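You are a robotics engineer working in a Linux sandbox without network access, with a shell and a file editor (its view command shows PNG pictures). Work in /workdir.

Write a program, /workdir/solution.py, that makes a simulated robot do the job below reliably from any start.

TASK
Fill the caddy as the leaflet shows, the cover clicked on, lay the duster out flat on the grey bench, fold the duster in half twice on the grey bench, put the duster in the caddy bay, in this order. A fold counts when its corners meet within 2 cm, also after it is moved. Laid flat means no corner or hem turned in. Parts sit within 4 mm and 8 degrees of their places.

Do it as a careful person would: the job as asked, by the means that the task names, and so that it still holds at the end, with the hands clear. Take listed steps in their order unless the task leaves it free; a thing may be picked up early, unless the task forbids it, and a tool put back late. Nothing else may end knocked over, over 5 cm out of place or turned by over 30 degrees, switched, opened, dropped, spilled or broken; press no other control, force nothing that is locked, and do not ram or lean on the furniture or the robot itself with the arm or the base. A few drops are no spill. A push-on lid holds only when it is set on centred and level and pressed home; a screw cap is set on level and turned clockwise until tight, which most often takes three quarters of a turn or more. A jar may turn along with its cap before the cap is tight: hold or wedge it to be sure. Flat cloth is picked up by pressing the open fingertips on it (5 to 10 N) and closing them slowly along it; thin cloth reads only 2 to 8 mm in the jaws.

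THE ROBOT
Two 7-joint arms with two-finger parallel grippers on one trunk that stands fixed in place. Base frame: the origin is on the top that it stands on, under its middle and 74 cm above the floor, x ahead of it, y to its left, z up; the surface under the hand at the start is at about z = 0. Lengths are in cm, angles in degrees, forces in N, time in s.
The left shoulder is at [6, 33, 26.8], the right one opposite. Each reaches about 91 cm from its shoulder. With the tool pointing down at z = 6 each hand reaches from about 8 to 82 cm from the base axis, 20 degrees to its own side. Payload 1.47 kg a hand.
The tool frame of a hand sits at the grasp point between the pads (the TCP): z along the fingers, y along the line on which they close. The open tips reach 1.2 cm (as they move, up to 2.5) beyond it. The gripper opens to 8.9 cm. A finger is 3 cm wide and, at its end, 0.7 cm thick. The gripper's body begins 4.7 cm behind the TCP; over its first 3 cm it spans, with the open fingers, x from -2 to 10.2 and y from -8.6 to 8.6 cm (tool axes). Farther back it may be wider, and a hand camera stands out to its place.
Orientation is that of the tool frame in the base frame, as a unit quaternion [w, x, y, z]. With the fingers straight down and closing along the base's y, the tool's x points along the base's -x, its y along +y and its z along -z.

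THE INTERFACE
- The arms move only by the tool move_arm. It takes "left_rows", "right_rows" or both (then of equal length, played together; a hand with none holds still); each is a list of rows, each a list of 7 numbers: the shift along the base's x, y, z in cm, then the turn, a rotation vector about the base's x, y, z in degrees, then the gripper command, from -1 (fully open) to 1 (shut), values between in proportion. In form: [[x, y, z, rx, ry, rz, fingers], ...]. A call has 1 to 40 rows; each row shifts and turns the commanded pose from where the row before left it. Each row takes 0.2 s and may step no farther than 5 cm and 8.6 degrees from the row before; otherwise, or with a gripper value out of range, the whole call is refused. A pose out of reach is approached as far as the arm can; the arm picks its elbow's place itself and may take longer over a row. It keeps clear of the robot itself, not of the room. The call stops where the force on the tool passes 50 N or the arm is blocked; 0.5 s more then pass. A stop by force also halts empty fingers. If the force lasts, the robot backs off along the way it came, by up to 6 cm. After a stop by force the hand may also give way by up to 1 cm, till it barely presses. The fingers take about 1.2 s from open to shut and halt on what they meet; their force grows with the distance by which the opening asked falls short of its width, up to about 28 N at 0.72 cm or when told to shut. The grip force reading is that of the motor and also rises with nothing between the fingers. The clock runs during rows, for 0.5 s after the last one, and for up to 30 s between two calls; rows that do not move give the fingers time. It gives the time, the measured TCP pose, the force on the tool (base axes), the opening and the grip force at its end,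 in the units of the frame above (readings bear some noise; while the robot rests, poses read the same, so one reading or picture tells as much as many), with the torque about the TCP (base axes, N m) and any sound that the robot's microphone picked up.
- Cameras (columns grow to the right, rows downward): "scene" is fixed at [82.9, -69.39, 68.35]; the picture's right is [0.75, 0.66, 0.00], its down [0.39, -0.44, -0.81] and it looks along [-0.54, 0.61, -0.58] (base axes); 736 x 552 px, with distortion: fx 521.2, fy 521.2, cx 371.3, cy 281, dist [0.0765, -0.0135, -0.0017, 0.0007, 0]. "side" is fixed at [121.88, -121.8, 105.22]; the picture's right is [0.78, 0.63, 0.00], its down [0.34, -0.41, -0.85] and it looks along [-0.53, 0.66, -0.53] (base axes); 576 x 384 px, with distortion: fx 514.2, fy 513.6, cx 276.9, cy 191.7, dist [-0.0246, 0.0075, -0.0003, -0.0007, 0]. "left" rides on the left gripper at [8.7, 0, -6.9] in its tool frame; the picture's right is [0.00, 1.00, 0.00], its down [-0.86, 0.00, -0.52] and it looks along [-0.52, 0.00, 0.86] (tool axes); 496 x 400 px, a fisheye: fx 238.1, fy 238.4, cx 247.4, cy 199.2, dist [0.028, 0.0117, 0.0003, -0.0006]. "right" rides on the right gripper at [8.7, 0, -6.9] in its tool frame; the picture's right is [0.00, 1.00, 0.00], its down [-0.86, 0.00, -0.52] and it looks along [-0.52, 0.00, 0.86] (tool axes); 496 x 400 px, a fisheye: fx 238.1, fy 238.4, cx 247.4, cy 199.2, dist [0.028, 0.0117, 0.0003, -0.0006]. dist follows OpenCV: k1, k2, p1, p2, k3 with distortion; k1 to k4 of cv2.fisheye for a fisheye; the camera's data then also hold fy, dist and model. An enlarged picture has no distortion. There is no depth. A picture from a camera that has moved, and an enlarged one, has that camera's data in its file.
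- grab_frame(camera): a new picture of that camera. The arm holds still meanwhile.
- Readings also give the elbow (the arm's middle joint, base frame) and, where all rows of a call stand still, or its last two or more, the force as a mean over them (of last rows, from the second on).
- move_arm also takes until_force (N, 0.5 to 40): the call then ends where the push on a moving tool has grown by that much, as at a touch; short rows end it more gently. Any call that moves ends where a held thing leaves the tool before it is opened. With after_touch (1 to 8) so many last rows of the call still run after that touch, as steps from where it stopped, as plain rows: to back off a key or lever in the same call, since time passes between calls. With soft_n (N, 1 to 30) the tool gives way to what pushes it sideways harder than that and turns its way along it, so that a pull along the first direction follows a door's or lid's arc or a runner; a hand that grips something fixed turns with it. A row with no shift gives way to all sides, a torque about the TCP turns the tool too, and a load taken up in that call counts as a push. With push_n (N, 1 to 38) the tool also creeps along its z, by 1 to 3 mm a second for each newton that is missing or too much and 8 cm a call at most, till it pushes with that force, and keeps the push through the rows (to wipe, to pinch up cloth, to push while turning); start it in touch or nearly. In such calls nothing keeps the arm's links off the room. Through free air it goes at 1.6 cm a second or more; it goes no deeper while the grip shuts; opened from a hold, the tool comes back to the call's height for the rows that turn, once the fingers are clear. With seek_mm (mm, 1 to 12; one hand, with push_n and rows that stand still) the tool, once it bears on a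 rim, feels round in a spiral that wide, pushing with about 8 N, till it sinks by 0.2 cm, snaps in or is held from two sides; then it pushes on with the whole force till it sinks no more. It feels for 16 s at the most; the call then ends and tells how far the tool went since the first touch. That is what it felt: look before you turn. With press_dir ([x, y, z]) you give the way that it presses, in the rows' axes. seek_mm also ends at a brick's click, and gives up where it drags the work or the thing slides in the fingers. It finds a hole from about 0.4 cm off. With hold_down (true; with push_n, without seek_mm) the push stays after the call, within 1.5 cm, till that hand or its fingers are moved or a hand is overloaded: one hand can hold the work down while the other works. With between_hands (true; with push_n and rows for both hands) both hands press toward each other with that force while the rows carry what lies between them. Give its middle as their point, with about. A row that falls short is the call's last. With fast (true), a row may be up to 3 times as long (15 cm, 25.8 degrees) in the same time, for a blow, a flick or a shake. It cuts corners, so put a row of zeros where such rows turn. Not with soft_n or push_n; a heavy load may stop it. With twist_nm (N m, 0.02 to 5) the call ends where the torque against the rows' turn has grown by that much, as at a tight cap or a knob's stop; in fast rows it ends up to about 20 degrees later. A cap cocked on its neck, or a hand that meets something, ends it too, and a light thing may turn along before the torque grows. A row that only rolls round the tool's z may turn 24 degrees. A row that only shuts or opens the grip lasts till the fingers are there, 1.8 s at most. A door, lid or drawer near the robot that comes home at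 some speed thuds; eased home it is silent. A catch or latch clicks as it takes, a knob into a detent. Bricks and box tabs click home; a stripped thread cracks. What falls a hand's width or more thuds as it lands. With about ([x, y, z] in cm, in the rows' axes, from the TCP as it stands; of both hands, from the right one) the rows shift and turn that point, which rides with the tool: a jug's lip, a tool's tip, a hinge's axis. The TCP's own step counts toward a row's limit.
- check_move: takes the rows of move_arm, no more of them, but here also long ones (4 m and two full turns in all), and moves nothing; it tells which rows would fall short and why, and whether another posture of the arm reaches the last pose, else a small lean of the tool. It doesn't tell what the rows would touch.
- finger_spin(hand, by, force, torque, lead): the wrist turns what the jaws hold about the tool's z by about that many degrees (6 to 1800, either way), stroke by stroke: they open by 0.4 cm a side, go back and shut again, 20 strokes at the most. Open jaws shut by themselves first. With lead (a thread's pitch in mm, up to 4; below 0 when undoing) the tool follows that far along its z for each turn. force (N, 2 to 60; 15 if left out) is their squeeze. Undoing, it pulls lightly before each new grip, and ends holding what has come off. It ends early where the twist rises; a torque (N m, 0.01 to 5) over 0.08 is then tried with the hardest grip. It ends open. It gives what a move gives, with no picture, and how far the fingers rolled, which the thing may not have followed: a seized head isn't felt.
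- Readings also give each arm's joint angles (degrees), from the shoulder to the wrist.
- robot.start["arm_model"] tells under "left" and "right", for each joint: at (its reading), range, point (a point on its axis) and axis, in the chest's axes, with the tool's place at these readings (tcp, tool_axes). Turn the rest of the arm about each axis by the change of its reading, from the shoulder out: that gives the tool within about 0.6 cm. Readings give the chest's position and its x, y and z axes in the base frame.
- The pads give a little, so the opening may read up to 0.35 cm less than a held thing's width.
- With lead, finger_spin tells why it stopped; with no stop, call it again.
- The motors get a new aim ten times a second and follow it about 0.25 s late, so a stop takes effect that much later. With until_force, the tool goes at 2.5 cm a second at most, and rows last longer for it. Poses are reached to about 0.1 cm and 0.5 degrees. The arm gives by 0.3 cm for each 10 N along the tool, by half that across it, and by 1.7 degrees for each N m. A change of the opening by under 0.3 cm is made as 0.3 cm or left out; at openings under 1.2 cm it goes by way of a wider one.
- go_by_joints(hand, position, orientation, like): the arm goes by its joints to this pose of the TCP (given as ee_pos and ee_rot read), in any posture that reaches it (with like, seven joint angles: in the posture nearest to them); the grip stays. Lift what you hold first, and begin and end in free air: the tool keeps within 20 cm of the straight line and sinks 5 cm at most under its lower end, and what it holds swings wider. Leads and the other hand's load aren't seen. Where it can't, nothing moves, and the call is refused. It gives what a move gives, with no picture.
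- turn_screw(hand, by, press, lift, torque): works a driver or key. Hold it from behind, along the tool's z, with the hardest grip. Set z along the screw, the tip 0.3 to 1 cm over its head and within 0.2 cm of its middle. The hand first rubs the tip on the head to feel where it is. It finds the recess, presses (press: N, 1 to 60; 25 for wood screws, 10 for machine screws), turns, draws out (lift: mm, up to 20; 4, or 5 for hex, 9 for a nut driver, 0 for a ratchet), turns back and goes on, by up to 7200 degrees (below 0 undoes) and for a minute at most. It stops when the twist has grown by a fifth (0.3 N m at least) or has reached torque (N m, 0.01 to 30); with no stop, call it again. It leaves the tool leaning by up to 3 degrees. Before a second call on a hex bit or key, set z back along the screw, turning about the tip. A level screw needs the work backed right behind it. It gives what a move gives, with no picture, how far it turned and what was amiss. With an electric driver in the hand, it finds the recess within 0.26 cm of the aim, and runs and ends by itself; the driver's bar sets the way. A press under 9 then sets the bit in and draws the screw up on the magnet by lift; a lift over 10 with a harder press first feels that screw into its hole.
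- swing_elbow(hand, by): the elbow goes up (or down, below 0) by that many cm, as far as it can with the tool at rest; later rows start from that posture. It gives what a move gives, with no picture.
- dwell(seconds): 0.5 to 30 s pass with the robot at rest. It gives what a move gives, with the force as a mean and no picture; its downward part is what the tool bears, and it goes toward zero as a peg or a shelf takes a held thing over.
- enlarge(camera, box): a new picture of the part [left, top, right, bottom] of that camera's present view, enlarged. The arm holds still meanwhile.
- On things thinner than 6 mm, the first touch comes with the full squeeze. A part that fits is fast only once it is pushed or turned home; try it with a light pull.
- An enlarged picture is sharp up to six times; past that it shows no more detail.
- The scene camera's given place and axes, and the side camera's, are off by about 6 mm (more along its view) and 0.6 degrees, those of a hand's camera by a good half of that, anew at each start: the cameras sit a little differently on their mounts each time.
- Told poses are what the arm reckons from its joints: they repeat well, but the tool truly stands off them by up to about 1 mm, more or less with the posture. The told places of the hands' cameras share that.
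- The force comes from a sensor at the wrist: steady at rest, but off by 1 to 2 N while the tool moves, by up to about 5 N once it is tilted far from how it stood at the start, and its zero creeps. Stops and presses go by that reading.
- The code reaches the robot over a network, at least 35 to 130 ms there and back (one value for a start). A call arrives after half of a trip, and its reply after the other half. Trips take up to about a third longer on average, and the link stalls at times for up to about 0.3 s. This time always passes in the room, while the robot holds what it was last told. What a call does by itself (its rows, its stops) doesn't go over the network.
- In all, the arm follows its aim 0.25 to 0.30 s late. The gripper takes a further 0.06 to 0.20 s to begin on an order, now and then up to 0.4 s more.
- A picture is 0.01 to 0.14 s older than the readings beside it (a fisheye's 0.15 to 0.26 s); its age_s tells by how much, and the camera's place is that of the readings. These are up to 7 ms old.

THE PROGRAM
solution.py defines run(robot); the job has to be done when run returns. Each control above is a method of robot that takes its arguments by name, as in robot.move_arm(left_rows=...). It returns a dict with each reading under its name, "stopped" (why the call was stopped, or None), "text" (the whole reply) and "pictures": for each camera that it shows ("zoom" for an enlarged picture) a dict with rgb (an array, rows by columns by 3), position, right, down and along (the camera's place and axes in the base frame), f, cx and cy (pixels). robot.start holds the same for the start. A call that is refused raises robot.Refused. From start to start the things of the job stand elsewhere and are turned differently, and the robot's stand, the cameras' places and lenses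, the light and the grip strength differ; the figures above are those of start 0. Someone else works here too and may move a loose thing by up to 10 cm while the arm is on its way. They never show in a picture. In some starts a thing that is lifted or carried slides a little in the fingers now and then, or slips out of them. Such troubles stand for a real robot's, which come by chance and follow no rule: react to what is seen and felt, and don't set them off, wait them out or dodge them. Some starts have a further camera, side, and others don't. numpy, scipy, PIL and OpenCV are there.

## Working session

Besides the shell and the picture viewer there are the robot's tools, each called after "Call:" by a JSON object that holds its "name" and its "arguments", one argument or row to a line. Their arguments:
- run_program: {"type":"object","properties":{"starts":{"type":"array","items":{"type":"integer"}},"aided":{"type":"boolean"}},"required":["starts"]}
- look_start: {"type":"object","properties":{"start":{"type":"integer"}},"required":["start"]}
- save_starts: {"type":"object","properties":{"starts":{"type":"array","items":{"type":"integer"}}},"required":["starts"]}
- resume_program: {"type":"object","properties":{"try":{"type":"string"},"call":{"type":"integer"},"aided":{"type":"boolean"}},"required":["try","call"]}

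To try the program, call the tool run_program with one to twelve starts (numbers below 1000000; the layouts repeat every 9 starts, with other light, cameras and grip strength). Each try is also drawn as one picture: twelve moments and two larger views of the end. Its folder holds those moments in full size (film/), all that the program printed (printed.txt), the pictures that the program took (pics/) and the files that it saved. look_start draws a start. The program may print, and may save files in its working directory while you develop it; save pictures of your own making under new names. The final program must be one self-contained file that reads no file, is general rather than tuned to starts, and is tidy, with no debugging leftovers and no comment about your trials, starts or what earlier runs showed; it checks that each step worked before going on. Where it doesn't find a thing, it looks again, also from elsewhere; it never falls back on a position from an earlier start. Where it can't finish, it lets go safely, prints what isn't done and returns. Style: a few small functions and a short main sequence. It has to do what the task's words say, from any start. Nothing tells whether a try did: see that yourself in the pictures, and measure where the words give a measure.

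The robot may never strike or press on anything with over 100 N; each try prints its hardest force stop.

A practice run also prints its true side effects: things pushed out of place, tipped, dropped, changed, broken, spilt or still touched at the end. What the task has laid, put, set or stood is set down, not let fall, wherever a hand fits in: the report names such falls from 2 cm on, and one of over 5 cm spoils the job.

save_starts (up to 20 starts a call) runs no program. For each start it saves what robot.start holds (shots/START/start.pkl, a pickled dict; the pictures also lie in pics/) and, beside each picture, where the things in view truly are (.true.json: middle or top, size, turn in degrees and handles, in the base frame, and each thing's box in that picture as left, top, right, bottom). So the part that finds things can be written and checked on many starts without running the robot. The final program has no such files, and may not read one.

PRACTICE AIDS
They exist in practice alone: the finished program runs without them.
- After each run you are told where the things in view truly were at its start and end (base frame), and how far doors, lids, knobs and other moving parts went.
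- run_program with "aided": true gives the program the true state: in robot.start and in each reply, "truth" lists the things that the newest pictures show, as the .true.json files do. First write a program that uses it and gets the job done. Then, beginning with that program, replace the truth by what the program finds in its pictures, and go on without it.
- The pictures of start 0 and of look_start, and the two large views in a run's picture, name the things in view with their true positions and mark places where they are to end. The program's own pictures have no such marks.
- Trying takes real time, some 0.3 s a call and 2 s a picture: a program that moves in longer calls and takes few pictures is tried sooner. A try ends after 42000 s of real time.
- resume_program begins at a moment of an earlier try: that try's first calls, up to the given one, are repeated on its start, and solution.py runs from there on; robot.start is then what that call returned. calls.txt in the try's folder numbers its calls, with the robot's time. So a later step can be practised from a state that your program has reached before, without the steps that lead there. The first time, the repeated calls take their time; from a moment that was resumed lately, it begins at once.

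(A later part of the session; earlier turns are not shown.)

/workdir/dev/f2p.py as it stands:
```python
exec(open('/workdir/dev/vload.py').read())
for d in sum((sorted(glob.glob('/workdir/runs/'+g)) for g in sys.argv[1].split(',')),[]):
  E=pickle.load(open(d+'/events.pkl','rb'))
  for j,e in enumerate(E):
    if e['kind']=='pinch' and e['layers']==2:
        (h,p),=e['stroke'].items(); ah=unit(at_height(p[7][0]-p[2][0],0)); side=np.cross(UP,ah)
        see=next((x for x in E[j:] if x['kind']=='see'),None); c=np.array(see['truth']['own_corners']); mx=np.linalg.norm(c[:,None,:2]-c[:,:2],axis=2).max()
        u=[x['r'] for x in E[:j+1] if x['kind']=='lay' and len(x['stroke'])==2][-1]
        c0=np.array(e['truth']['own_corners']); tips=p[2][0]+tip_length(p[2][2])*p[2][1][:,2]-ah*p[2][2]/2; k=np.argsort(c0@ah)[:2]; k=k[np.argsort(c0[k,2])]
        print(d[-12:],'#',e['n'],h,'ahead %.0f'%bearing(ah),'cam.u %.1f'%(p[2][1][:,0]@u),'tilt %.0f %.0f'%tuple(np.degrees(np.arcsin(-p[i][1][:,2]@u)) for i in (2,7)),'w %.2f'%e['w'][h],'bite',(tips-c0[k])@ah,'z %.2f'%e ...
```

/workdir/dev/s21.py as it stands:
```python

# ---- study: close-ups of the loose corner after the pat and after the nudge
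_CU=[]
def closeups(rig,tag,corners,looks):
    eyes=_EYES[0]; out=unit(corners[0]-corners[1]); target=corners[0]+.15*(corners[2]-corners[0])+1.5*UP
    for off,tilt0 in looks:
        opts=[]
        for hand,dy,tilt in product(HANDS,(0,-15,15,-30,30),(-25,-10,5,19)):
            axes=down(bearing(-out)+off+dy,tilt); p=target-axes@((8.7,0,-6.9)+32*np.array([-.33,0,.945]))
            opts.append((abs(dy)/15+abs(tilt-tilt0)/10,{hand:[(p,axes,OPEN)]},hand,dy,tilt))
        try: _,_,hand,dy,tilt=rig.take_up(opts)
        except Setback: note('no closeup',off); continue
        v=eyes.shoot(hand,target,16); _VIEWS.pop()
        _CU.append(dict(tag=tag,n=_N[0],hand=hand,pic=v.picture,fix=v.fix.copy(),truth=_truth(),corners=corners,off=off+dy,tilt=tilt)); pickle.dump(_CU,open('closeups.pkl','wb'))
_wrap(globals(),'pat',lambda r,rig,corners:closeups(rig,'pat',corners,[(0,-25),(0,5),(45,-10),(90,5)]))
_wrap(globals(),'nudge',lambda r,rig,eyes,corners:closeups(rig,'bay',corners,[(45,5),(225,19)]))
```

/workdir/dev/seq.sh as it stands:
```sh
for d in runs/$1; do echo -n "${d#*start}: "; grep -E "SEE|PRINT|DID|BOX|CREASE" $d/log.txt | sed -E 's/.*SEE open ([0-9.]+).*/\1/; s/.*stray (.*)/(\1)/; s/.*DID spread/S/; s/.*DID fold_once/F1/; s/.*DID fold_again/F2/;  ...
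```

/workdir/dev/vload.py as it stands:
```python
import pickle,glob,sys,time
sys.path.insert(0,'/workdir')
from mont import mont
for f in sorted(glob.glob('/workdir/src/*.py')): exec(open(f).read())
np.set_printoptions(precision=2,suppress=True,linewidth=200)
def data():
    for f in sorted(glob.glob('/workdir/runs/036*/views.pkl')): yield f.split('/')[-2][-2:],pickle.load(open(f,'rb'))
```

Call:
{"name": "run_program", "arguments": {
  "starts": [225,226,227,228,229,230,231,233,236,237,245,246],
  "aided": true
}}

```text
start 225: the program ran to its end; ended at 1000 s after 465 calls; force stops 0; side effects: none; picture: runs/099_start225/film.png
truly, at the start (base frame, cm): pump bottle middle [33.5, -36.5, 6.6], turned 111.0 degrees; slim black marker middle [29.2, -25.3, 6.9], turned 111.0 degrees; slim orange marker middle [31.2, -30.4, 6.9], turned 111.0 degrees; red eraser middle [39.7, -24.6, 2.5], turned 111.0 degrees; pump cover middle [43.2, -33.9, 2.6], turned 111.0 degrees; duster middle [27.4, 2.8, 2.0], its own corners [[36.1, 7.5, 0.3], [35.7, -2.5, 0.4], [17.6, -3.1, 0.3], [26.1, 14.9, 0.6]], 29% lying open; grey bench top [12.6, -2.0, 0.0], turned -90.0 degrees; caddy bay top [37.6, 39.0, 0.6], turned 90.0 degrees; small parts board middle [36.4, -30.1, 1.9], turned 111.0 degrees; cleaning caddy middle [37.6, 35.0, 2.0], turned 90.0 degrees
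truly, at the end (base frame, cm): pump bottle middle [30.7, 24.8, 6.3], turned 110.0 degrees; slim black marker middle [36.3, 22.3, 6.2], turned 119.0 degrees; slim orange marker middle [36.3, 26.6, 6.2], turned 103.0 degrees; red eraser middle [43.0, 24.5, 2.2], turned 179.0 degrees; pump cover middle [30.7, 24.8, 10.8], turned 106.0 degrees; duster middle [35.4, 36.6, 1.8], its own corners [[28.6, 29.6, 1.3], [30.0, 30.2, 3.7], [28.3, 30.5, 2.0], [28.7, 29.8, 1.9]], 26% lying open; grey bench top [12.6, -2.0, 0.0], turned -90.0 degrees; caddy bay top [37.7, 38.6, 0.6], turned 89.0 degrees; cleaning caddy middle [37.7, 34.6, 2.0], turned 89.0 degrees; board eraser middle [68.0, 64.6, 25.9], turned 0.0 degrees

start 226: the program ran to its end; ended at 1088 s after 504 calls; force stops 0; side effects: none; picture: runs/099_start226/film.png
truly, at the start (base frame, cm): pump bottle middle [30.6, -30.1, 6.6], turned 98.0 degrees; slim black marker middle [28.9, -18.2, 6.9], turned 98.0 degrees; slim orange marker middle [29.7, -23.7, 6.9], turned 98.0 degrees; red eraser middle [39.3, -19.8, 2.5], turned 98.0 degrees; pump cover middle [40.6, -29.8, 2.6], turned 98.0 degrees; duster middle [27.4, 2.8, 2.0], its own corners [[36.1, 7.5, 0.3], [35.7, -2.5, 0.4], [17.6, -3.1, 0.3], [26.1, 14.9, 0.6]], 29% lying open; grey bench top [12.6, -2.0, 0.0], turned -90.0 degrees; caddy bay top [37.6, 39.0, 0.6], turned 90.0 degrees; small parts board middle [34.8, -24.5, 1.9], turned 98.0 degrees; cleaning caddy middle [37.6, 35.0, 2.0], turned 90.0 degrees
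truly, at the end (base frame, cm): pump bottle middle [30.9, 25.0, 6.3], turned 131.0 degrees; slim black marker middle [36.6, 22.7, 6.2], turned 115.0 degrees; slim orange marker middle [36.5, 27.0, 6.2], turned 97.0 degrees; red eraser middle [43.4, 25.0, 2.2], turned 0.0 degrees; pump cover middle [30.9, 25.0, 10.8], turned 101.0 degrees; duster middle [35.1, 36.9, 1.9], its own corners [[29.5, 30.0, 3.6], [28.4, 30.1, 1.9], [28.4, 30.2, 1.2], [28.4, 31.4, 0.8]], 24% lying open; grey bench top [12.6, -2.0, 0.0], turned -90.0 degrees; caddy bay top [37.7, 39.0, 0.6], turned 90.0 degrees; cleaning caddy middle [37.7, 35.0, 2.0], turned 90.0 degrees; board eraser middle [68.0, 64.6, 25.9], turned 0.0 degrees
Setback (placing the cover): the cover is not in the fingers

start 227: the program ran to its end; ended at 865 s after 392 calls; force stops 0; side effects: none; picture: runs/099_start227/film.png
truly, at the start (base frame, cm): pump bottle middle [6.8, -17.0, 6.6], turned 52.0 degrees; slim black marker middle [14.2, -7.5, 6.9], turned 52.0 degrees; slim orange marker middle [10.8, -11.9, 6.9], turned 52.0 degrees; red eraser middle [20.2, -16.1, 2.5], turned 52.0 degrees; pump cover middle [14.0, -23.9, 2.6], turned 52.0 degrees; duster middle [28.4, 10.9, 2.0], its own corners [[37.9, 8.1, 0.3], [30.5, 1.3, 0.4], [17.4, 13.6, 0.3], [36.1, 20.4, 0.6]], 29% lying open; grey bench top [14.6, 18.0, 0.0], turned -135.0 degrees; caddy bay top [61.2, 29.3, 0.6], turned 45.0 degrees; cleaning caddy middle [58.4, 26.5, 2.0], turned 45.0 degrees; small parts board middle [13.8, -16.1, 1.9], turned 52.0 degrees
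truly, at the end (base frame, cm): pump bottle middle [46.6, 24.4, 6.3], turned 72.0 degrees; slim black marker middle [48.9, 18.8, 6.2], turned 66.0 degrees; slim orange marker middle [51.9, 21.9, 6.2], turned 53.0 degrees; red eraser middle [55.4, 15.6, 2.2], turned -45.0 degrees; pump cover middle [46.6, 24.4, 10.8], turned 40.0 degrees; duster middle [60.4, 26.7, 1.8], its own corners [[61.2, 17.3, 3.4], [60.6, 17.0, 1.9], [60.2, 17.3, 1.3], [60.1, 17.6, 0.9]], 25% lying open; grey bench top [14.6, 18.0, 0.0], turned -135.0 degrees; caddy bay top [61.3, 29.5, 0.6], turned 45.0 degrees; cleaning caddy middle [58.4, 26.6, 2.0], turned 45.0 degrees; board eraser middle [100.8, 25.9, 25.9], turned -45.0 degrees

start 228: the program ran to its end; ended at 1808 s after 771 calls; force stops 0; side effects: none; picture: runs/099_start228/film.png
truly, at the start (base frame, cm): pump bottle middle [8.9, -11.6, 6.6], turned 19.0 degrees; slim black marker middle [20.2, -7.6, 6.9], turned 19.0 degrees; slim orange marker middle [15.0, -9.5, 6.9], turned 19.0 degrees; red eraser middle [20.7, -18.1, 2.5], turned 19.0 degrees; pump cover middle [11.2, -21.4, 2.6], turned 19.0 degrees; duster middle [28.5, 10.9, 2.0], its own corners [[37.9, 8.1, 0.3], [30.5, 1.3, 0.4], [17.4, 13.6, 0.3], [36.1, 20.4, 0.6]], 29% lying open; grey bench top [14.6, 18.0, 0.0], turned -135.0 degrees; caddy bay top [61.2, 29.3, 0.6], turned 45.0 degrees; cleaning caddy middle [58.4, 26.4, 2.0], turned 45.0 degrees; small parts board middle [15.2, -14.7, 1.9], turned 19.0 degrees
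truly, at the end (base frame, cm): pump bottle middle [46.9, 24.6, 6.3], turned 5.0 degrees; slim black marker middle [49.3, 19.0, 6.2], turned -52.0 degrees; slim orange marker middle [52.3, 22.1, 6.2], turned 16.0 degrees; red eraser middle [55.8, 16.0, 2.2], turned -44.0 degrees; pump cover middle [46.9, 24.6, 10.8], turned 39.0 degrees; duster middle [61.3, 26.9, 1.9], its own corners [[61.6, 17.3, 0.9], [61.7, 17.2, 1.5], [60.7, 17.7, 1.9], [62.0, 17.7, 3.2]], 25% lying open; grey bench top [14.6, 18.0, 0.0], turned -135.0 degrees; caddy bay top [61.5, 29.9, 0.6], turned 46.0 degrees; cleaning caddy middle [58.8, 27.0, 2.0], turned 46.0 degrees; board eraser middle [100.8, 25.9, 25.9], turned -45.0 degrees
Setback (folding and stowing the duster): a hem was turned back
Setback (folding and stowing the duster): a hem was turned back

start 229: the program ran to its end; ended at 1027 s after 473 calls; force stops 0; side effects: none; picture: runs/099_start229/film.png
truly, at the start (base frame, cm): pump bottle middle [30.5, -35.4, 6.6], turned 86.0 degrees; slim black marker middle [31.3, -23.5, 6.9], turned 86.0 degrees; slim orange marker middle [30.9, -28.9, 6.9], turned 86.0 degrees; red eraser middle [41.1, -27.1, 2.5], turned 86.0 degrees; pump cover middle [40.4, -37.1, 2.6], turned 86.0 degrees; duster middle [27.4, 2.8, 2.0], its own corners [[36.1, 7.5, 0.3], [35.7, -2.5, 0.4], [17.6, -3.1, 0.3], [26.1, 14.9, 0.6]], 29% lying open; grey bench top [12.6, -2.0, 0.0], turned -90.0 degrees; caddy bay top [37.6, 39.0, 0.6], turned 90.0 degrees; small parts board middle [35.8, -30.8, 1.9], turned 86.0 degrees; cleaning caddy middle [37.6, 35.0, 2.0], turned 90.0 degrees
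truly, at the end (base frame, cm): pump bottle middle [30.6, 24.9, 6.3], turned 95.0 degrees; slim black marker middle [36.2, 22.6, 6.2], turned 80.0 degrees; slim orange marker middle [36.2, 26.9, 6.2], turned 95.0 degrees; red eraser middle [42.9, 24.9, 2.2], turned 0.0 degrees; pump cover middle [30.6, 24.9, 10.8], turned 82.0 degrees; duster middle [35.0, 36.8, 1.8], its own corners [[28.1, 30.1, 1.3], [28.4, 30.3, 0.9], [29.2, 29.9, 3.6], [28.1, 30.3, 1.9]], 24% lying open; grey bench top [12.6, -2.0, 0.0], turned -90.0 degrees; caddy bay top [37.5, 38.9, 0.6], turned 90.0 degrees; cleaning caddy middle [37.5, 34.9, 2.0], turned 90.0 degrees; board eraser middle [68.0, 64.6, 25.9], turned 0.0 degrees
Setback (placing the cover): the cover is not in the fingers

start 230: the program ran to its end; ended at 987 s after 461 calls; force stops 0; side effects: none; picture: runs/099_start230/film.png
truly, at the start (base frame, cm): pump bottle middle [32.1, -33.4, 6.6], turned 84.0 degrees; slim black marker middle [33.4, -21.5, 6.9], turned 84.0 degrees; slim orange marker middle [32.8, -26.9, 6.9], turned 84.0 degrees; red eraser middle [43.0, -25.5, 2.5], turned 84.0 degrees; pump cover middle [41.9, -35.4, 2.6], turned 84.0 degrees; duster middle [27.4, 2.8, 2.0], its own corners [[36.1, 7.5, 0.3], [35.7, -2.5, 0.4], [17.6, -3.1, 0.3], [26.1, 14.9, 0.6]], 29% lying open; grey bench top [12.6, -2.0, 0.0], turned -90.0 degrees; caddy bay top [37.6, 39.0, 0.6], turned 90.0 degrees; small parts board middle [37.6, -29.0, 1.9], turned 84.0 degrees; cleaning caddy middle [37.6, 35.0, 2.0], turned 90.0 degrees
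truly, at the end (base frame, cm): pump bottle middle [30.8, 24.8, 6.3], turned 84.0 degrees; slim black marker middle [36.4, 22.5, 6.2], turned 79.0 degrees; slim orange marker middle [36.4, 26.8, 6.2], turned 78.0 degrees; red eraser middle [43.1, 24.9, 2.2], turned 0.0 degrees; pump cover middle [30.8, 24.8, 10.8], turned 83.0 degrees; duster middle [35.1, 36.7, 1.8], its own corners [[29.6, 29.6, 3.5], [28.3, 29.7, 1.9], [28.3, 29.8, 1.4], [28.3, 30.2, 0.9]], 24% lying open; grey bench top [12.6, -2.0, 0.0], turned -90.0 degrees; caddy bay top [37.6, 38.8, 0.6], turned 90.0 degrees; cleaning caddy middle [37.6, 34.8, 2.0], turned 90.0 degrees; board eraser middle [68.0, 64.6, 25.9], turned 0.0 degrees

start 231: the program ran to its end; ended at 1946 s after 838 calls; force stops 0; side effects: none; picture: runs/099_start231/film.png
truly, at the start (base frame, cm): pump bottle middle [31.4, -32.9, 6.6], turned 83.0 degrees; slim black marker middle [32.9, -21.0, 6.9], turned 83.0 degrees; slim orange marker middle [32.2, -26.5, 6.9], turned 83.0 degrees; red eraser middle [42.5, -25.3, 2.5], turned 83.0 degrees; pump cover middle [41.2, -35.2, 2.6], turned 83.0 degrees; duster middle [27.4, 2.8, 2.0], its own corners [[36.1, 7.5, 0.3], [35.7, -2.5, 0.4], [17.6, -3.1, 0.3], [26.1, 14.9, 0.6]], 29% lying open; grey bench top [12.6, -2.0, 0.0], turned -90.0 degrees; caddy bay top [37.6, 39.0, 0.6], turned 90.0 degrees; small parts board middle [37.0, -28.6, 1.9], turned 83.0 degrees; cleaning caddy middle [37.6, 35.0, 2.0], turned 90.0 degrees
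truly, at the end (base frame, cm): pump bottle middle [30.5, 25.1, 6.3], turned 125.0 degrees; slim black marker middle [36.0, 22.6, 6.2], turned 99.0 degrees; slim orange marker middle [36.1, 27.0, 6.2], turned 75.0 degrees; red eraser middle [42.8, 24.7, 2.2], turned 178.0 degrees; pump cover middle [30.5, 25.1, 10.8], turned 59.0 degrees; duster middle [35.3, 38.0, 1.9], its own corners [[28.2, 33.1, 0.9], [30.3, 30.1, 2.4], [28.2, 31.2, 1.3], [28.3, 31.6, 0.9]], 26% lying open; grey bench top [12.6, -2.0, 0.0], turned -90.0 degrees; caddy bay top [37.7, 38.9, 0.6], turned 88.0 degrees; cleaning caddy middle [37.6, 34.9, 2.0], turned 88.0 degrees; board eraser middle [68.0, 64.6, 25.9], turned 0.0 degrees
Setback (placing the eraser): the eraser is not in the fingers
Setback (placing the eraser): the eraser does not go in
Setback (folding and stowing the duster): a hem was turned back
Setback (folding and stowing the duster): a hem was turned back
Setback (folding and stowing the duster): the pinch missed the cloth

start 233: the program ran to its end; ended at 923 s after 425 calls; force stops 0; side effects: none; picture: runs/099_start233/film.png
truly, at the start (base frame, cm): pump bottle middle [30.0, -21.3, 6.6], turned 84.0 degrees; slim black marker middle [31.3, -9.4, 6.9], turned 84.0 degrees; slim orange marker middle [30.7, -14.8, 6.9], turned 84.0 degrees; red eraser middle [40.9, -13.5, 2.5], turned 84.0 degrees; pump cover middle [39.8, -23.4, 2.6], turned 84.0 degrees; duster middle [27.4, 12.8, 2.0], its own corners [[36.1, 17.5, 0.3], [35.7, 7.5, 0.4], [17.7, 6.9, 0.3], [26.1, 24.9, 0.6]], 29% lying open; grey bench top [12.6, 8.0, 0.0], turned -90.0 degrees; caddy bay top [37.6, 49.0, 0.6], turned 90.0 degrees; small parts board middle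 [35.5, -16.9, 1.9], turned 84.0 degrees; cleaning caddy middle [37.6, 45.0, 2.0], turned 90.0 degrees
truly, at the end (base frame, cm): pump bottle middle [30.7, 35.0, 6.3], turned 73.0 degrees; slim black marker middle [36.4, 32.7, 6.2], turned 6.0 degrees; slim orange marker middle [36.4, 37.1, 6.2], turned 98.0 degrees; red eraser middle [43.2, 35.1, 2.2], turned 0.0 degrees; pump cover middle [30.7, 35.0, 10.8], turned 73.0 degrees; duster middle [35.8, 51.6, 1.8], its own corners [[29.7, 57.7, 3.2], [28.9, 58.4, 1.8], [28.5, 58.4, 1.1], [29.9, 58.2, 0.8]], 26% lying open; grey bench top [12.6, 8.0, 0.0], turned -90.0 degrees; caddy bay top [37.6, 49.1, 0.6], turned 90.0 degrees; cleaning caddy middle [37.6, 45.1, 2.0], turned 90.0 degrees; board eraser middle [68.0, 74.6, 25.9], turned 0.0 degrees

start 236: the program ran to its end; ended at 1620 s after 678 calls; force stops 0; side effects: none; picture: runs/099_start236/film.png
truly, at the start (base frame, cm): pump bottle middle [6.8, -17.0, 6.6], turned 52.0 degrees; slim black marker middle [14.2, -7.5, 6.9], turned 52.0 degrees; slim orange marker middle [10.8, -11.9, 6.9], turned 52.0 degrees; red eraser middle [20.2, -16.1, 2.5], turned 52.0 degrees; pump cover middle [14.0, -23.9, 2.6], turned 52.0 degrees; duster middle [28.5, 10.9, 2.0], its own corners [[37.9, 8.1, 0.3], [30.5, 1.3, 0.4], [17.4, 13.6, 0.3], [36.1, 20.4, 0.6]], 29% lying open; grey bench top [14.6, 18.0, 0.0], turned -135.0 degrees; caddy bay top [61.2, 29.3, 0.6], turned 45.0 degrees; cleaning caddy middle [58.4, 26.4, 2.0], turned 45.0 degrees; small parts board middle [13.8, -16.1, 1.9], turned 52.0 degrees
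truly, at the end (base frame, cm): pump bottle middle [47.1, 23.7, 6.3], turned 67.0 degrees; slim black marker middle [49.5, 18.1, 6.2], turned 68.0 degrees; slim orange marker middle [52.5, 21.1, 6.2], turned 54.0 degrees; red eraser middle [56.0, 15.0, 2.2], turned -44.0 degrees; pump cover middle [47.1, 23.7, 10.8], turned 62.0 degrees; duster middle [61.6, 25.7, 1.8], its own corners [[61.6, 16.1, 1.5], [61.1, 16.0, 3.1], [62.6, 16.8, 3.3], [61.5, 16.2, 0.9]], 24% lying open; grey bench top [14.6, 18.0, 0.0], turned -135.0 degrees; caddy bay top [61.8, 28.9, 0.6], turned 46.0 degrees; cleaning caddy middle [59.0, 26.0, 2.0], turned 46.0 degrees; board eraser middle [100.8, 25.9, 25.9], turned -45.0 degrees
Setback (folding and stowing the duster): the pinch missed the cloth
Setback (folding and stowing the duster): the pinch missed the cloth
Setback (folding and stowing the duster): the pinch missed the cloth
Setback (folding and stowing the duster): the pinch missed the cloth
Setback (folding and stowing the duster): the pinch missed the cloth
Setback (folding and stowing the duster): the pinch missed the cloth
Setback (folding and stowing the duster): the pinch missed the cloth

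start 237: the program ran to its end; ended at 893 s after 409 calls; force stops 0; side effects: none; picture: runs/099_start237/film.png
truly, at the start (base frame, cm): pump bottle middle [8.9, -11.6, 6.6], turned 19.0 degrees; slim black marker middle [20.2, -7.6, 6.9], turned 19.0 degrees; slim orange marker middle [15.0, -9.4, 6.9], turned 19.0 degrees; red eraser middle [20.7, -18.1, 2.5], turned 19.0 degrees; pump cover middle [11.2, -21.4, 2.6], turned 19.0 degrees; duster middle [28.4, 10.9, 2.0], its own corners [[37.9, 8.1, 0.3], [30.5, 1.3, 0.4], [17.4, 13.6, 0.3], [36.1, 20.4, 0.6]], 29% lying open; grey bench top [14.6, 18.0, 0.0], turned -135.0 degrees; caddy bay top [61.2, 29.3, 0.6], turned 45.0 degrees; cleaning caddy middle [58.4, 26.5, 2.0], turned 45.0 degrees; small parts board middle [15.2, -14.7, 1.9], turned 19.0 degrees
truly, at the end (base frame, cm): pump bottle middle [46.6, 24.4, 6.3], turned 8.0 degrees; slim black marker middle [49.0, 18.7, 6.2], turned 66.0 degrees; slim orange marker middle [52.0, 21.8, 6.2], turned 15.0 degrees; red eraser middle [55.5, 15.6, 2.2], turned -45.0 degrees; pump cover middle [46.6, 24.4, 10.8], turned 31.0 degrees; duster middle [60.9, 26.4, 2.0], its own corners [[60.1, 17.4, 0.9], [62.2, 17.1, 4.0], [60.8, 16.8, 2.3], [61.0, 17.2, 2.0]], 24% lying open; grey bench top [14.6, 18.0, 0.0], turned -135.0 degrees; caddy bay top [61.3, 29.4, 0.6], turned 45.0 degrees; cleaning caddy middle [58.5, 26.6, 2.0], turned 45.0 degrees; board eraser middle [100.8, 25.9, 25.9], turned -45.0 degrees

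start 245: the program ran to its end; ended at 868 s after 383 calls; force stops 0; side effects: none; picture: runs/099_start245/film.png
truly, at the start (base frame, cm): pump bottle middle [6.8, -17.0, 6.6], turned 52.0 degrees; slim black marker middle [14.2, -7.5, 6.9], turned 52.0 degrees; slim orange marker middle [10.8, -11.9, 6.9], turned 52.0 degrees; red eraser middle [20.2, -16.1, 2.5], turned 52.0 degrees; pump cover middle [14.0, -23.9, 2.6], turned 52.0 degrees; duster middle [28.4, 10.9, 2.0], its own corners [[37.9, 8.1, 0.3], [30.5, 1.3, 0.4], [17.4, 13.6, 0.3], [36.1, 20.4, 0.6]], 29% lying open; grey bench top [14.6, 18.0, 0.0], turned -135.0 degrees; caddy bay top [61.2, 29.3, 0.6], turned 45.0 degrees; cleaning caddy middle [58.4, 26.5, 2.0], turned 45.0 degrees; small parts board middle [13.8, -16.1, 1.9], turned 52.0 degrees
truly, at the end (base frame, cm): pump bottle middle [46.5, 23.8, 6.3], turned 67.0 degrees; slim black marker middle [48.8, 18.2, 6.2], turned 62.0 degrees; slim orange marker middle [51.8, 21.2, 6.2], turned 39.0 degrees; red eraser middle [55.2, 14.8, 2.2], turned -45.0 degrees; pump cover middle [46.5, 23.8, 10.8], turned 57.0 degrees; duster middle [60.6, 25.3, 1.9], its own corners [[60.1, 16.7, 3.4], [60.4, 16.3, 1.5], [60.2, 16.5, 1.0], [59.7, 17.1, 0.8]], 25% lying open; grey bench top [14.6, 18.0, 0.0], turned -135.0 degrees; caddy bay top [61.3, 28.7, 0.6], turned 44.0 degrees; cleaning caddy middle [58.4, 25.9, 2.0], turned 44.0 degrees; board eraser middle [100.8, 25.9, 25.9], turned -45.0 degrees

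start 246: the program ran to its end; ended at 1900 s after 817 calls; force stops 0; side effects: none; picture: runs/099_start246/film.png
truly, at the start (base frame, cm): pump bottle middle [8.9, -11.6, 6.6], turned 19.0 degrees; slim black marker middle [20.2, -7.6, 6.9], turned 19.0 degrees; slim orange marker middle [15.0, -9.4, 6.9], turned 19.0 degrees; red eraser middle [20.7, -18.1, 2.5], turned 19.0 degrees; pump cover middle [11.2, -21.4, 2.6], turned 19.0 degrees; duster middle [28.4, 10.9, 2.0], its own corners [[37.9, 8.1, 0.3], [30.5, 1.3, 0.4], [17.4, 13.6, 0.3], [36.1, 20.4, 0.6]], 29% lying open; grey bench top [14.6, 18.0, 0.0], turned -135.0 degrees; caddy bay top [61.2, 29.3, 0.6], turned 45.0 degrees; cleaning caddy middle [58.4, 26.5, 2.0], turned 45.0 degrees; small parts board middle [15.2, -14.7, 1.9], turned 19.0 degrees
truly, at the end (base frame, cm): pump bottle middle [46.1, 23.8, 6.3], turned 26.0 degrees; slim black marker middle [48.3, 18.1, 6.2], turned -43.0 degrees; slim orange marker middle [51.4, 21.1, 6.2], turned 14.0 degrees; red eraser middle [54.8, 14.9, 2.2], turned -46.0 degrees; pump cover middle [46.1, 23.8, 10.8], turned 41.0 degrees; duster middle [60.5, 25.5, 1.8], its own corners [[60.9, 15.9, 1.0], [61.1, 16.6, 3.9], [60.0, 16.2, 2.3], [60.2, 15.9, 1.8]], 25% lying open; grey bench top [14.6, 18.0, 0.0], turned -135.0 degrees; caddy bay top [60.8, 28.6, 0.6], turned 44.0 degrees; cleaning caddy middle [58.0, 25.9, 2.0], turned 44.0 degrees; board eraser middle [100.8, 25.9, 25.9], turned -45.0 degrees
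Setback (folding and stowing the duster): the pinch missed the cloth
Setback (folding and stowing the duster): it slipped out of the fingers
Setback (folding and stowing the duster): the pinch missed the cloth
```

```bash
cd /workdir; python3 dev/ev4.py '099*' | sed -E 's/  CA/\n CA/g; s/ 3D [0-9.]+//g'; sh dev/seq.sh '099*'; python3 dev/f2p.py '099*'
```

```text
225 B 0.4,0.4 F1  0.7,-0.3  0.4,-0.3  F2  0.8,-0.3| -0.3, 0.9| -0.5,-1.7| MAX 2.5 z0.3,1.1,1.4,2.5 w1.0
 CA -0.2,-0.1| -0.5, 1.1| -0.8,-1.3| MAX 2.4 z1.2,1.8,1.9,3.2 w1.8 o0.26
 CA -0.2,-0.1| -0.9, 0.3| -0.6,-1.4| MAX 1.7 z1.3,1.9,2.0,3.7 w1.8 o0.26
226 A 0.4,0.5 F1  0.5, 0.3  0.8, 0.3  F2  0.5, 0.4|  0.2, 0.9|  0.1,-0.8| MAX 1.7 z0.3,0.8,1.3,2.4 w0.9
 CA  1.0, 0.7|  1.3, 0.7|  1.1,-1.3| MAX 2.0 z0.9,1.2,1.7,2.5 w2.2 o0.26
 CA  1.2, 0.1|  1.3, 0.1|  1.5,-1.0| MAX 1.8 z0.8,1.2,1.9,3.6 w2.2 o0.24
227 A 0.5,0.4 F1  0.6, 0.1  0.5, 0.0  F2  0.7, 0.1|  0.3, 0.7|  0.0,-1.0| MAX 1.8 z0.3,0.8,1.6,2.4 w1.0
 CA  0.4, 0.3|  1.0, 0.5|  0.8,-0.9| MAX 1.4 z0.9,1.4,1.9,2.8 w1.8 o0.26
 CA  0.3, 0.2|  0.8, 0.1|  1.0,-0.5| MAX 1.1 z0.9,1.3,1.9,3.4 w1.8 o0.25
228 B 0.4,0.4 F1  0.5,-0.4  0.4,-0.1  F2  0.5,-0.4|  0.5, 0.2| -9.4,-11.4| MAX 15.3 z0.3,1.0,1.9,2.6 w0.8
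228 B 0.4,0.4 F1  0.8,-0.2  0.6,-0.1  F2  0.9,-0.2|  0.4, 1.3|  0.3,-0.7| MAX 2.0 z0.3,0.7,1.1,2.0 w0.9
 CA  0.1, 0.0| -0.3, 1.4| -0.0,-0.6| MAX 2.1 z0.9,1.5,1.8,2.6 w1.9 o0.27
 CA  0.1, 0.0| -0.9, 0.3|  0.0,-0.6| MAX 1.3 z0.9,1.5,1.9,3.2 w1.9 o0.25
229 A 0.4,0.4 F1  0.1, 0.3  0.7, 0.4  F2  0.2, 0.3| -0.1, 1.2| -0.6,-0.5| MAX 1.8 z0.3,0.8,1.3,2.2 w1.0
 CA  0.2, 0.5|  0.1, 1.0|  0.4,-1.0| MAX 2.0 z0.9,1.4,1.9,2.8 w2.1 o0.25
 CA  0.2, 0.3| -0.0, 0.3|  0.4,-0.8| MAX 1.2 z0.9,1.3,1.9,3.6 w2.1 o0.24
230 A 0.4,0.4 F1  0.2, 0.2  0.4, 0.3  F2  0.3, 0.2|  0.4, 0.8|  0.3,-0.8| MAX 1.6 z0.3,0.8,1.4,2.2 w0.9
 CA  0.4, 0.5|  0.6, 0.8|  0.5,-1.3| MAX 2.1 z0.9,1.4,1.9,2.7 w2.2 o0.26
 CA  0.4, 0.0|  0.5, 0.0|  0.6,-1.3| MAX 1.4 z0.9,1.4,1.9,3.5 w2.2 o0.24
231 B 0.4,0.4 F1  1.1,-0.5  0.1,-0.5  F2  1.1,-0.6|  0.3, 0.9|  0.6,-2.0| MAX 2.9 z0.3,1.1,1.6,2.3 w1.0
231 B 0.4,0.5 F1  1.0,-0.3  0.3,-0.3  F2  1.0,-0.3|  0.5, 0.9|  1.0,-1.5| MAX 2.5 z0.3,0.8,1.4,2.3 w0.8
 CA  1.4,-0.7|  1.8, 0.3|  2.5,-2.9| MAX 3.8 z0.9,0.9,1.1,1.7 w2.0 o0.26
 CA  1.5,-0.1|  1.9,-0.0|  3.0,-2.1| MAX 3.7 z0.9,0.9,1.3,2.4 w2.0 o0.26
233 A 0.5,0.5 F1  0.5, 0.2  1.1, 0.1  F2  0.5, 0.2|  0.2, 1.0| -0.7,-0.8| MAX 2.0 z0.3,0.9,1.2,2.1 w1.1
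 CA  1.5, 0.2|  1.3, 0.7|  0.0,-0.4| MAX 1.6 z0.9,1.5,1.9,2.7 w1.9 o0.26
 CA  1.4, 0.3|  1.0, 0.3|  0.2,-0.5| MAX 1.4 z0.8,1.1,1.8,3.2 w1.9 o0.26
236 A 0.5,0.5 F1  0.9, 0.1  0.8,-0.1  F2  0.9, 0.1|  0.8, 0.5|  0.3,-1.5| MAX 2.0 z0.3,0.8,1.8,2.7 w0.9
 CA  0.5, 0.5|  0.5, 0.7|  0.5,-1.5| MAX 2.2 z0.9,1.5,2.4,3.1 w1.9 o0.26
 CA  0.1, 0.0| -0.2, 0.4|  0.4,-1.2| MAX 1.7 z0.9,1.5,3.1,3.3 w1.9 o0.24
237 B 0.4,0.4 F1  0.7,-0.4  0.3,-0.0  F2  0.6,-0.4|  0.5, 1.3|  0.8,-0.4| MAX 1.8 z0.3,0.9,1.2,2.3 w1.1
 CA  0.4,-0.4|  0.8, 0.7|  1.4,-1.5| MAX 2.2 z0.9,1.3,1.4,2.8 w2.0 o0.26
 CA  0.8,-0.5|  0.9,-0.1|  1.7,-1.3| MAX 2.1 z0.9,2.0,2.3,4.0 w2.0 o0.24
245 A 0.4,0.5 F1  2.2, 1.6  1.2, 0.0  F2  2.2, 1.6|  2.0, 2.2|  1.3, 0.5| MAX 3.0 z0.2,1.1,2.4,2.9 w1.0
 CA  1.0, 0.4|  1.4, 0.8|  0.4,-0.5| MAX 1.6 z0.9,1.1,1.5,2.7 w2.0 o0.26
 CA  0.8, 0.1|  1.1, 0.1|  0.6, 0.0| MAX 1.1 z0.8,1.0,1.5,3.4 w2.0 o0.25
246 B 0.4,0.4 F1  1.1,-0.0  0.9,-0.1  F2  1.1,-0.0|  0.4, 0.5| -0.1,-1.2| MAX 1.7 z0.3,1.0,1.5,2.4 w0.9
 CA -0.1, 0.9| -0.4, 1.3| -0.4,-0.6| MAX 1.8 z0.9,1.5,2.0,3.0 w1.9 o0.26
 CA -0.5, 0.5| -0.9, 0.4| -0.3,-0.7| MAX 1.2 z1.0,1.8,2.3,3.9 w1.9 o0.25
225: 0.29 (11.9) S 0.76 (4.2) S 0.91 (3.7) S 1.00 (0.4) F1 0.51 (0.8) F2 0.27 (1.2) c.017 P C 0.26 (1.0) c.014 N 0.26 (1.1) 
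226: [the cover is n] 0.29 (11.6) S 0.76 (2.8) S 0.93 (1.1) S 0.99 (0.5) F1 0.51 (0.9) F2 0.28 (0.8) c.015 P C 0.26 (0.9) c.022 N 0.24 (0.9) 
227: 0.29 (12.4) S 0.65 (5.1) S 1.00 (0.5) F1 0.51 (0.9) F2 0.27 (1.0) c.013 P C 0.26 (0.7) c.016 N 0.25 (0.7) 
228: 0.29 (12.7) S 0.70 (3.8) S 1.00 (0.5) F1 0.51 (1.0) F2 0.28 (1.1) c.236 [a hem was turn] 0.27 (1.4) c.259 [a hem was turn] 0.26 (1.9) c.277 C 0.39 (2.7) S 0.50 (0.9) S 0.50 (1.9) S 0.55 (5.2) S 0.55 (5.2) C 0.39 (5.1) S 0.55 (inf) S 1.00 (0.4) F1 0.50 (0.8) F2 0.27 (0.9) c.017 P C 0.27 (1.1) c.027 N 0.25 (0.8) 
229: [the cover is n] 0.29 (11.5) S 0.77 (2.9) S 1.00 (0.4) F1 0.50 (0.9) F2 0.27 (0.8) c.015 P C 0.25 (0.7) c.035 N 0.24 (0.7) 
230: 0.29 (11.0) S 0.79 (3.0) S 0.93 (5.8) S 0.98 (0.3) F1 0.51 (0.8) F2 0.27 (0.6) c.016 P C 0.26 (0.6) c.029 N 0.24 (0.7) 
231: [the eraser is ] [the eraser doe] 0.29 (12.4) S 0.76 (3.0) S 0.89 (5.8) S 0.80 (3.4) S 1.00 (0.5) F1 0.50 (1.0) F2 0.27 (0.9) c.179 [a hem was turn] 0.27 (1.0) c.194 [a hem was turn] 0.27 (1.0) c.316 C 0.38 (4.0) S 0.44 (4.4) S 0.59 (5.7) S 1.00 (0.3) F1 0.50 (0.9) [the pinch miss] 0.50 (1.2) F2 0.27 (1.3) c.023 P C 0.26 (1.6) c.024 N 0.26 (1.2) 
233: 0.29 (11.7) S 0.78 (2.8) S 1.00 (0.4) F1 0.51 (0.9) F2 0.27 (0.9) c.018 P C 0.26 (1.2) c.023 N 0.26 (0.9) 
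236: 0.29 (11.8) S 0.63 (5.0) [the pinch miss] 0.64 (5.2) [the pinch miss] 0.63 (5.6) [the pinch miss] 0.62 (5.4) [the pinch miss] 0.62 (5.5) [the pinch miss] 0.63 (5.6) [the pinch miss] 0.62 (5.4) [the pinch miss] 0.60 (5.4) C 0.33 (7.3) S 0.41 (36.6) S 0.72 (1.9) S 1.00 (0.7) F1 0.51 (0.6) F2 0.26 (0.9) c.017 P C 0.26 (1.0) c.032 N 0.24 (0.6) 
237: 0.29 (12.8) S 0.70 (4.8) S 0.99 (0.6) F1 0.50 (1.1) F2 0.28 (0.9) c.018 P C 0.26 (1.0) c.026 N 0.24 (0.8) 
245: 0.29 (10.8) S 0.60 (4.8) S 1.00 (0.6) F1 0.51 (1.0) F2 0.27 (1.1) c.016 P C 0.26 (1.1) c.017 N 0.25 (0.8) 
246: 0.29 (12.2) S 0.75 (4.4) S 0.96 (2.4) S 0.99 (1.1) S 0.96 (3.9) S 1.00 (0.9) [the pinch miss] 0.97 (0.6) S 0.98 (1.2) S 1.00 (1.4) S 0.97 (1.3) S 1.00 (0.7) [it slipped out] 0.96 (0.6) S 0.97 (1.4) S 1.00 (0.5) [the pinch miss] 1.00 (0.7) F1 0.52 (0.9) F2 0.26 (1.1) c.021 P C 0.26 (1.0) c.029 N 0.25 (0.9) 
099_start225 # 363 left ahead 96 cam.u -0.9 tilt -24 -24 w 1.01 bite [0.35 0.61] z 3.32 MAX 2.5
099_start226 # 411 left ahead 90 cam.u -0.9 tilt -24 -24 w 0.88 bite [0.73 0.43] z 3.38 MAX 1.7
099_start227 # 308 left ahead 37 cam.u -0.9 tilt -24 -24 w 0.99 bite [0.44 0.43] z 3.32 MAX 1.8
099_start228 # 317 right ahead -46 cam.u 1.0 tilt 0 -0 w 0.81 bite [0.33 0.48] z 3.17 MAX 15.3
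099_start228 # 696 left ahead 45 cam.u -1.0 tilt -12 -12 w 0.91 bite [0.48 0.62] z 3.23 MAX 2.0
099_start229 # 364 left ahead 89 cam.u -1.0 tilt -12 -12 w 0.97 bite [0.76 0.37] z 3.17 MAX 1.8
099_start230 # 359 left ahead 90 cam.u -1.0 tilt -12 -12 w 0.88 bite [0.54 0.24] z 3.26 MAX 1.6
099_start231 # 468 left ahead 88 cam.u -1.0 tilt 0 -0 w 0.96 bite [0.14 0.64] z 3.20 MAX 2.9
099_start231 # 714 left ahead 88 cam.u -1.0 tilt 0 -0 w 5.00 bite [0.28 0.59] z 2.84 MAX 29.6
099_start231 # 733 left ahead 88 cam.u -1.0 tilt 0 -0 w 0.84 bite [0.22 0.62] z 3.22 MAX 2.5
099_start233 # 333 left ahead -84 cam.u -1.0 tilt 12 11 w 1.12 bite [0.49 0.37] z 3.25 MAX 2.0
099_start236 # 601 left ahead 38 cam.u -0.9 tilt -24 -24 w 0.91 bite [0.26 0.37] z 3.32 MAX 2.0
099_start237 # 317 right ahead -45 cam.u 1.0 tilt 0 -0 w 1.09 bite [0.55 0.56] z 3.17 MAX 1.8
099_start245 # 305 left ahead 36 cam.u -1.0 tilt -12 -12 w 0.99 bite [0.48 0.45] z 3.10 MAX 3.0
099_start246 # 741 left ahead 44 cam.u -0.9 tilt -24 -24 w 0.88 bite [0.45 0.55] z 3.42 MAX 1.7
```

```bash
cd /workdir && python3 dev/seev.py 099_start246 190-760 6 270; cp /tmp/m.png /tmp/m1.png; python3 dev/seev.py 099_start236 190-450 5 320; cp /tmp/m.png /tmp/m2.png; for s in 226 229 231; do grep -B7 -A4 "is not in the fingers" runs/099_start$s/log.txt | cut -c1-190; echo; done
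```

```text
[152 #78] fit 2 ['caddy'] [0.03 0.02 0.  ] 0.66
[152 #78] fit 2 ['bottle'] [ 0.16 -0.02  0.01] 0.66
[152 #78] chose 3.68 ['right'] room [2.77]
[152 #78] chose 3.68 ['right'] room [2.77]
[161 #83] fit 1 ['cover'] [-0.   -0.13  0.  ] 0.98
[162 #85] fit 1 ['cover'] [-0.55 -0.13  0.  ] 0.68
[162 #86]   move_arm {'until_force': 5} r [ 40.57 -29.67   4.05] F[ 0.2 -0.2 -0.2] w4.64 
[167 #87] PRINT Setback (placing the cover): the cover is not in the fingers
[180 #94] fit 2 ['caddy'] [-0.05 -0.01  0.  ] 0.71
[180 #94] fit 2 ['cover'] [-0.18 -0.02 -0.08] 0.41
[192 #102] find cover [ 34.31 -29.96   0.92] yaw -3 up 1.00 0.98
[192 #102] find black marker [ 28.91 -18.2    1.31] yaw -168 up 1.00 0.72

[156 #78] fit 2 ['caddy'] [-0.14 -0.01 -0.  ] 0.69
[156 #78] fit 2 ['bottle'] [0.11 0.04 0.03] 0.69
[156 #78] chose 3.71 ['right'] room [3.13]
[156 #78] chose 3.71 ['right'] room [3.13]
[166 #82] fit 1 ['cover'] [-0.09  0.06  0.  ] 0.89
[167 #84] fit 1 ['cover'] [-0.55  0.08  0.  ] 0.87
[167 #85]   move_arm {'until_force': 5} r [ 40.4  -37.12   3.9 ] F[ 0.3 -0.2 -0.1] w4.6 
[172 #86] PRINT Setback (placing the cover): the cover is not in the fingers
[194 #97] fit 2 ['caddy'] [-0.02 -0.01 -0.  ] 0.69
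[194 #97] fit 2 ['cover'] [-0.19 -0.73 -0.27] 0.46
[202 #103] find cover [ 30.5  -37.13   0.73] yaw 2 up 1.00 0.92
[202 #103] find black marker [ 31.27 -23.39   1.12] yaw -114 up 1.00 0.68

[323 #168] fit 2 ['caddy'] [ 0.06 -0.    0.  ] 0.72
[323 #168] fit 2 ['orange marker'] [ 0.02 -0.14  0.06] 0.93
[323 #168] chose 5.37 ['left'] room [4.25]
[323 #168] chose 5.37 ['left'] room [4.25]
[329 #171] fit 1 ['eraser'] [ 0.11  0.11 -0.  ] 0.79
[331 #173] fit 1 ['eraser'] [ 0.22  0.03 -0.  ] 0.79
[331 #174]   move_arm {'until_force': 5} l [ 42.65 -24.47   5.4 ] F[ 0.   0.6 -0.3] w5.24 
[335 #175] PRINT Setback (placing the eraser): the eraser is not in the fingers
[346 #181] fit 2 ['caddy'] [-0.06  0.04 -0.  ] 0.65
[346 #181] fit 2 ['eraser'] [ 0.  0. -0.] 0.00
[364 #190] find eraser [ 37.59 -29.74   0.98] yaw 86 up 1.00 0.78
[364 #190] chose 4.81 ['right'] room [0.9]
```

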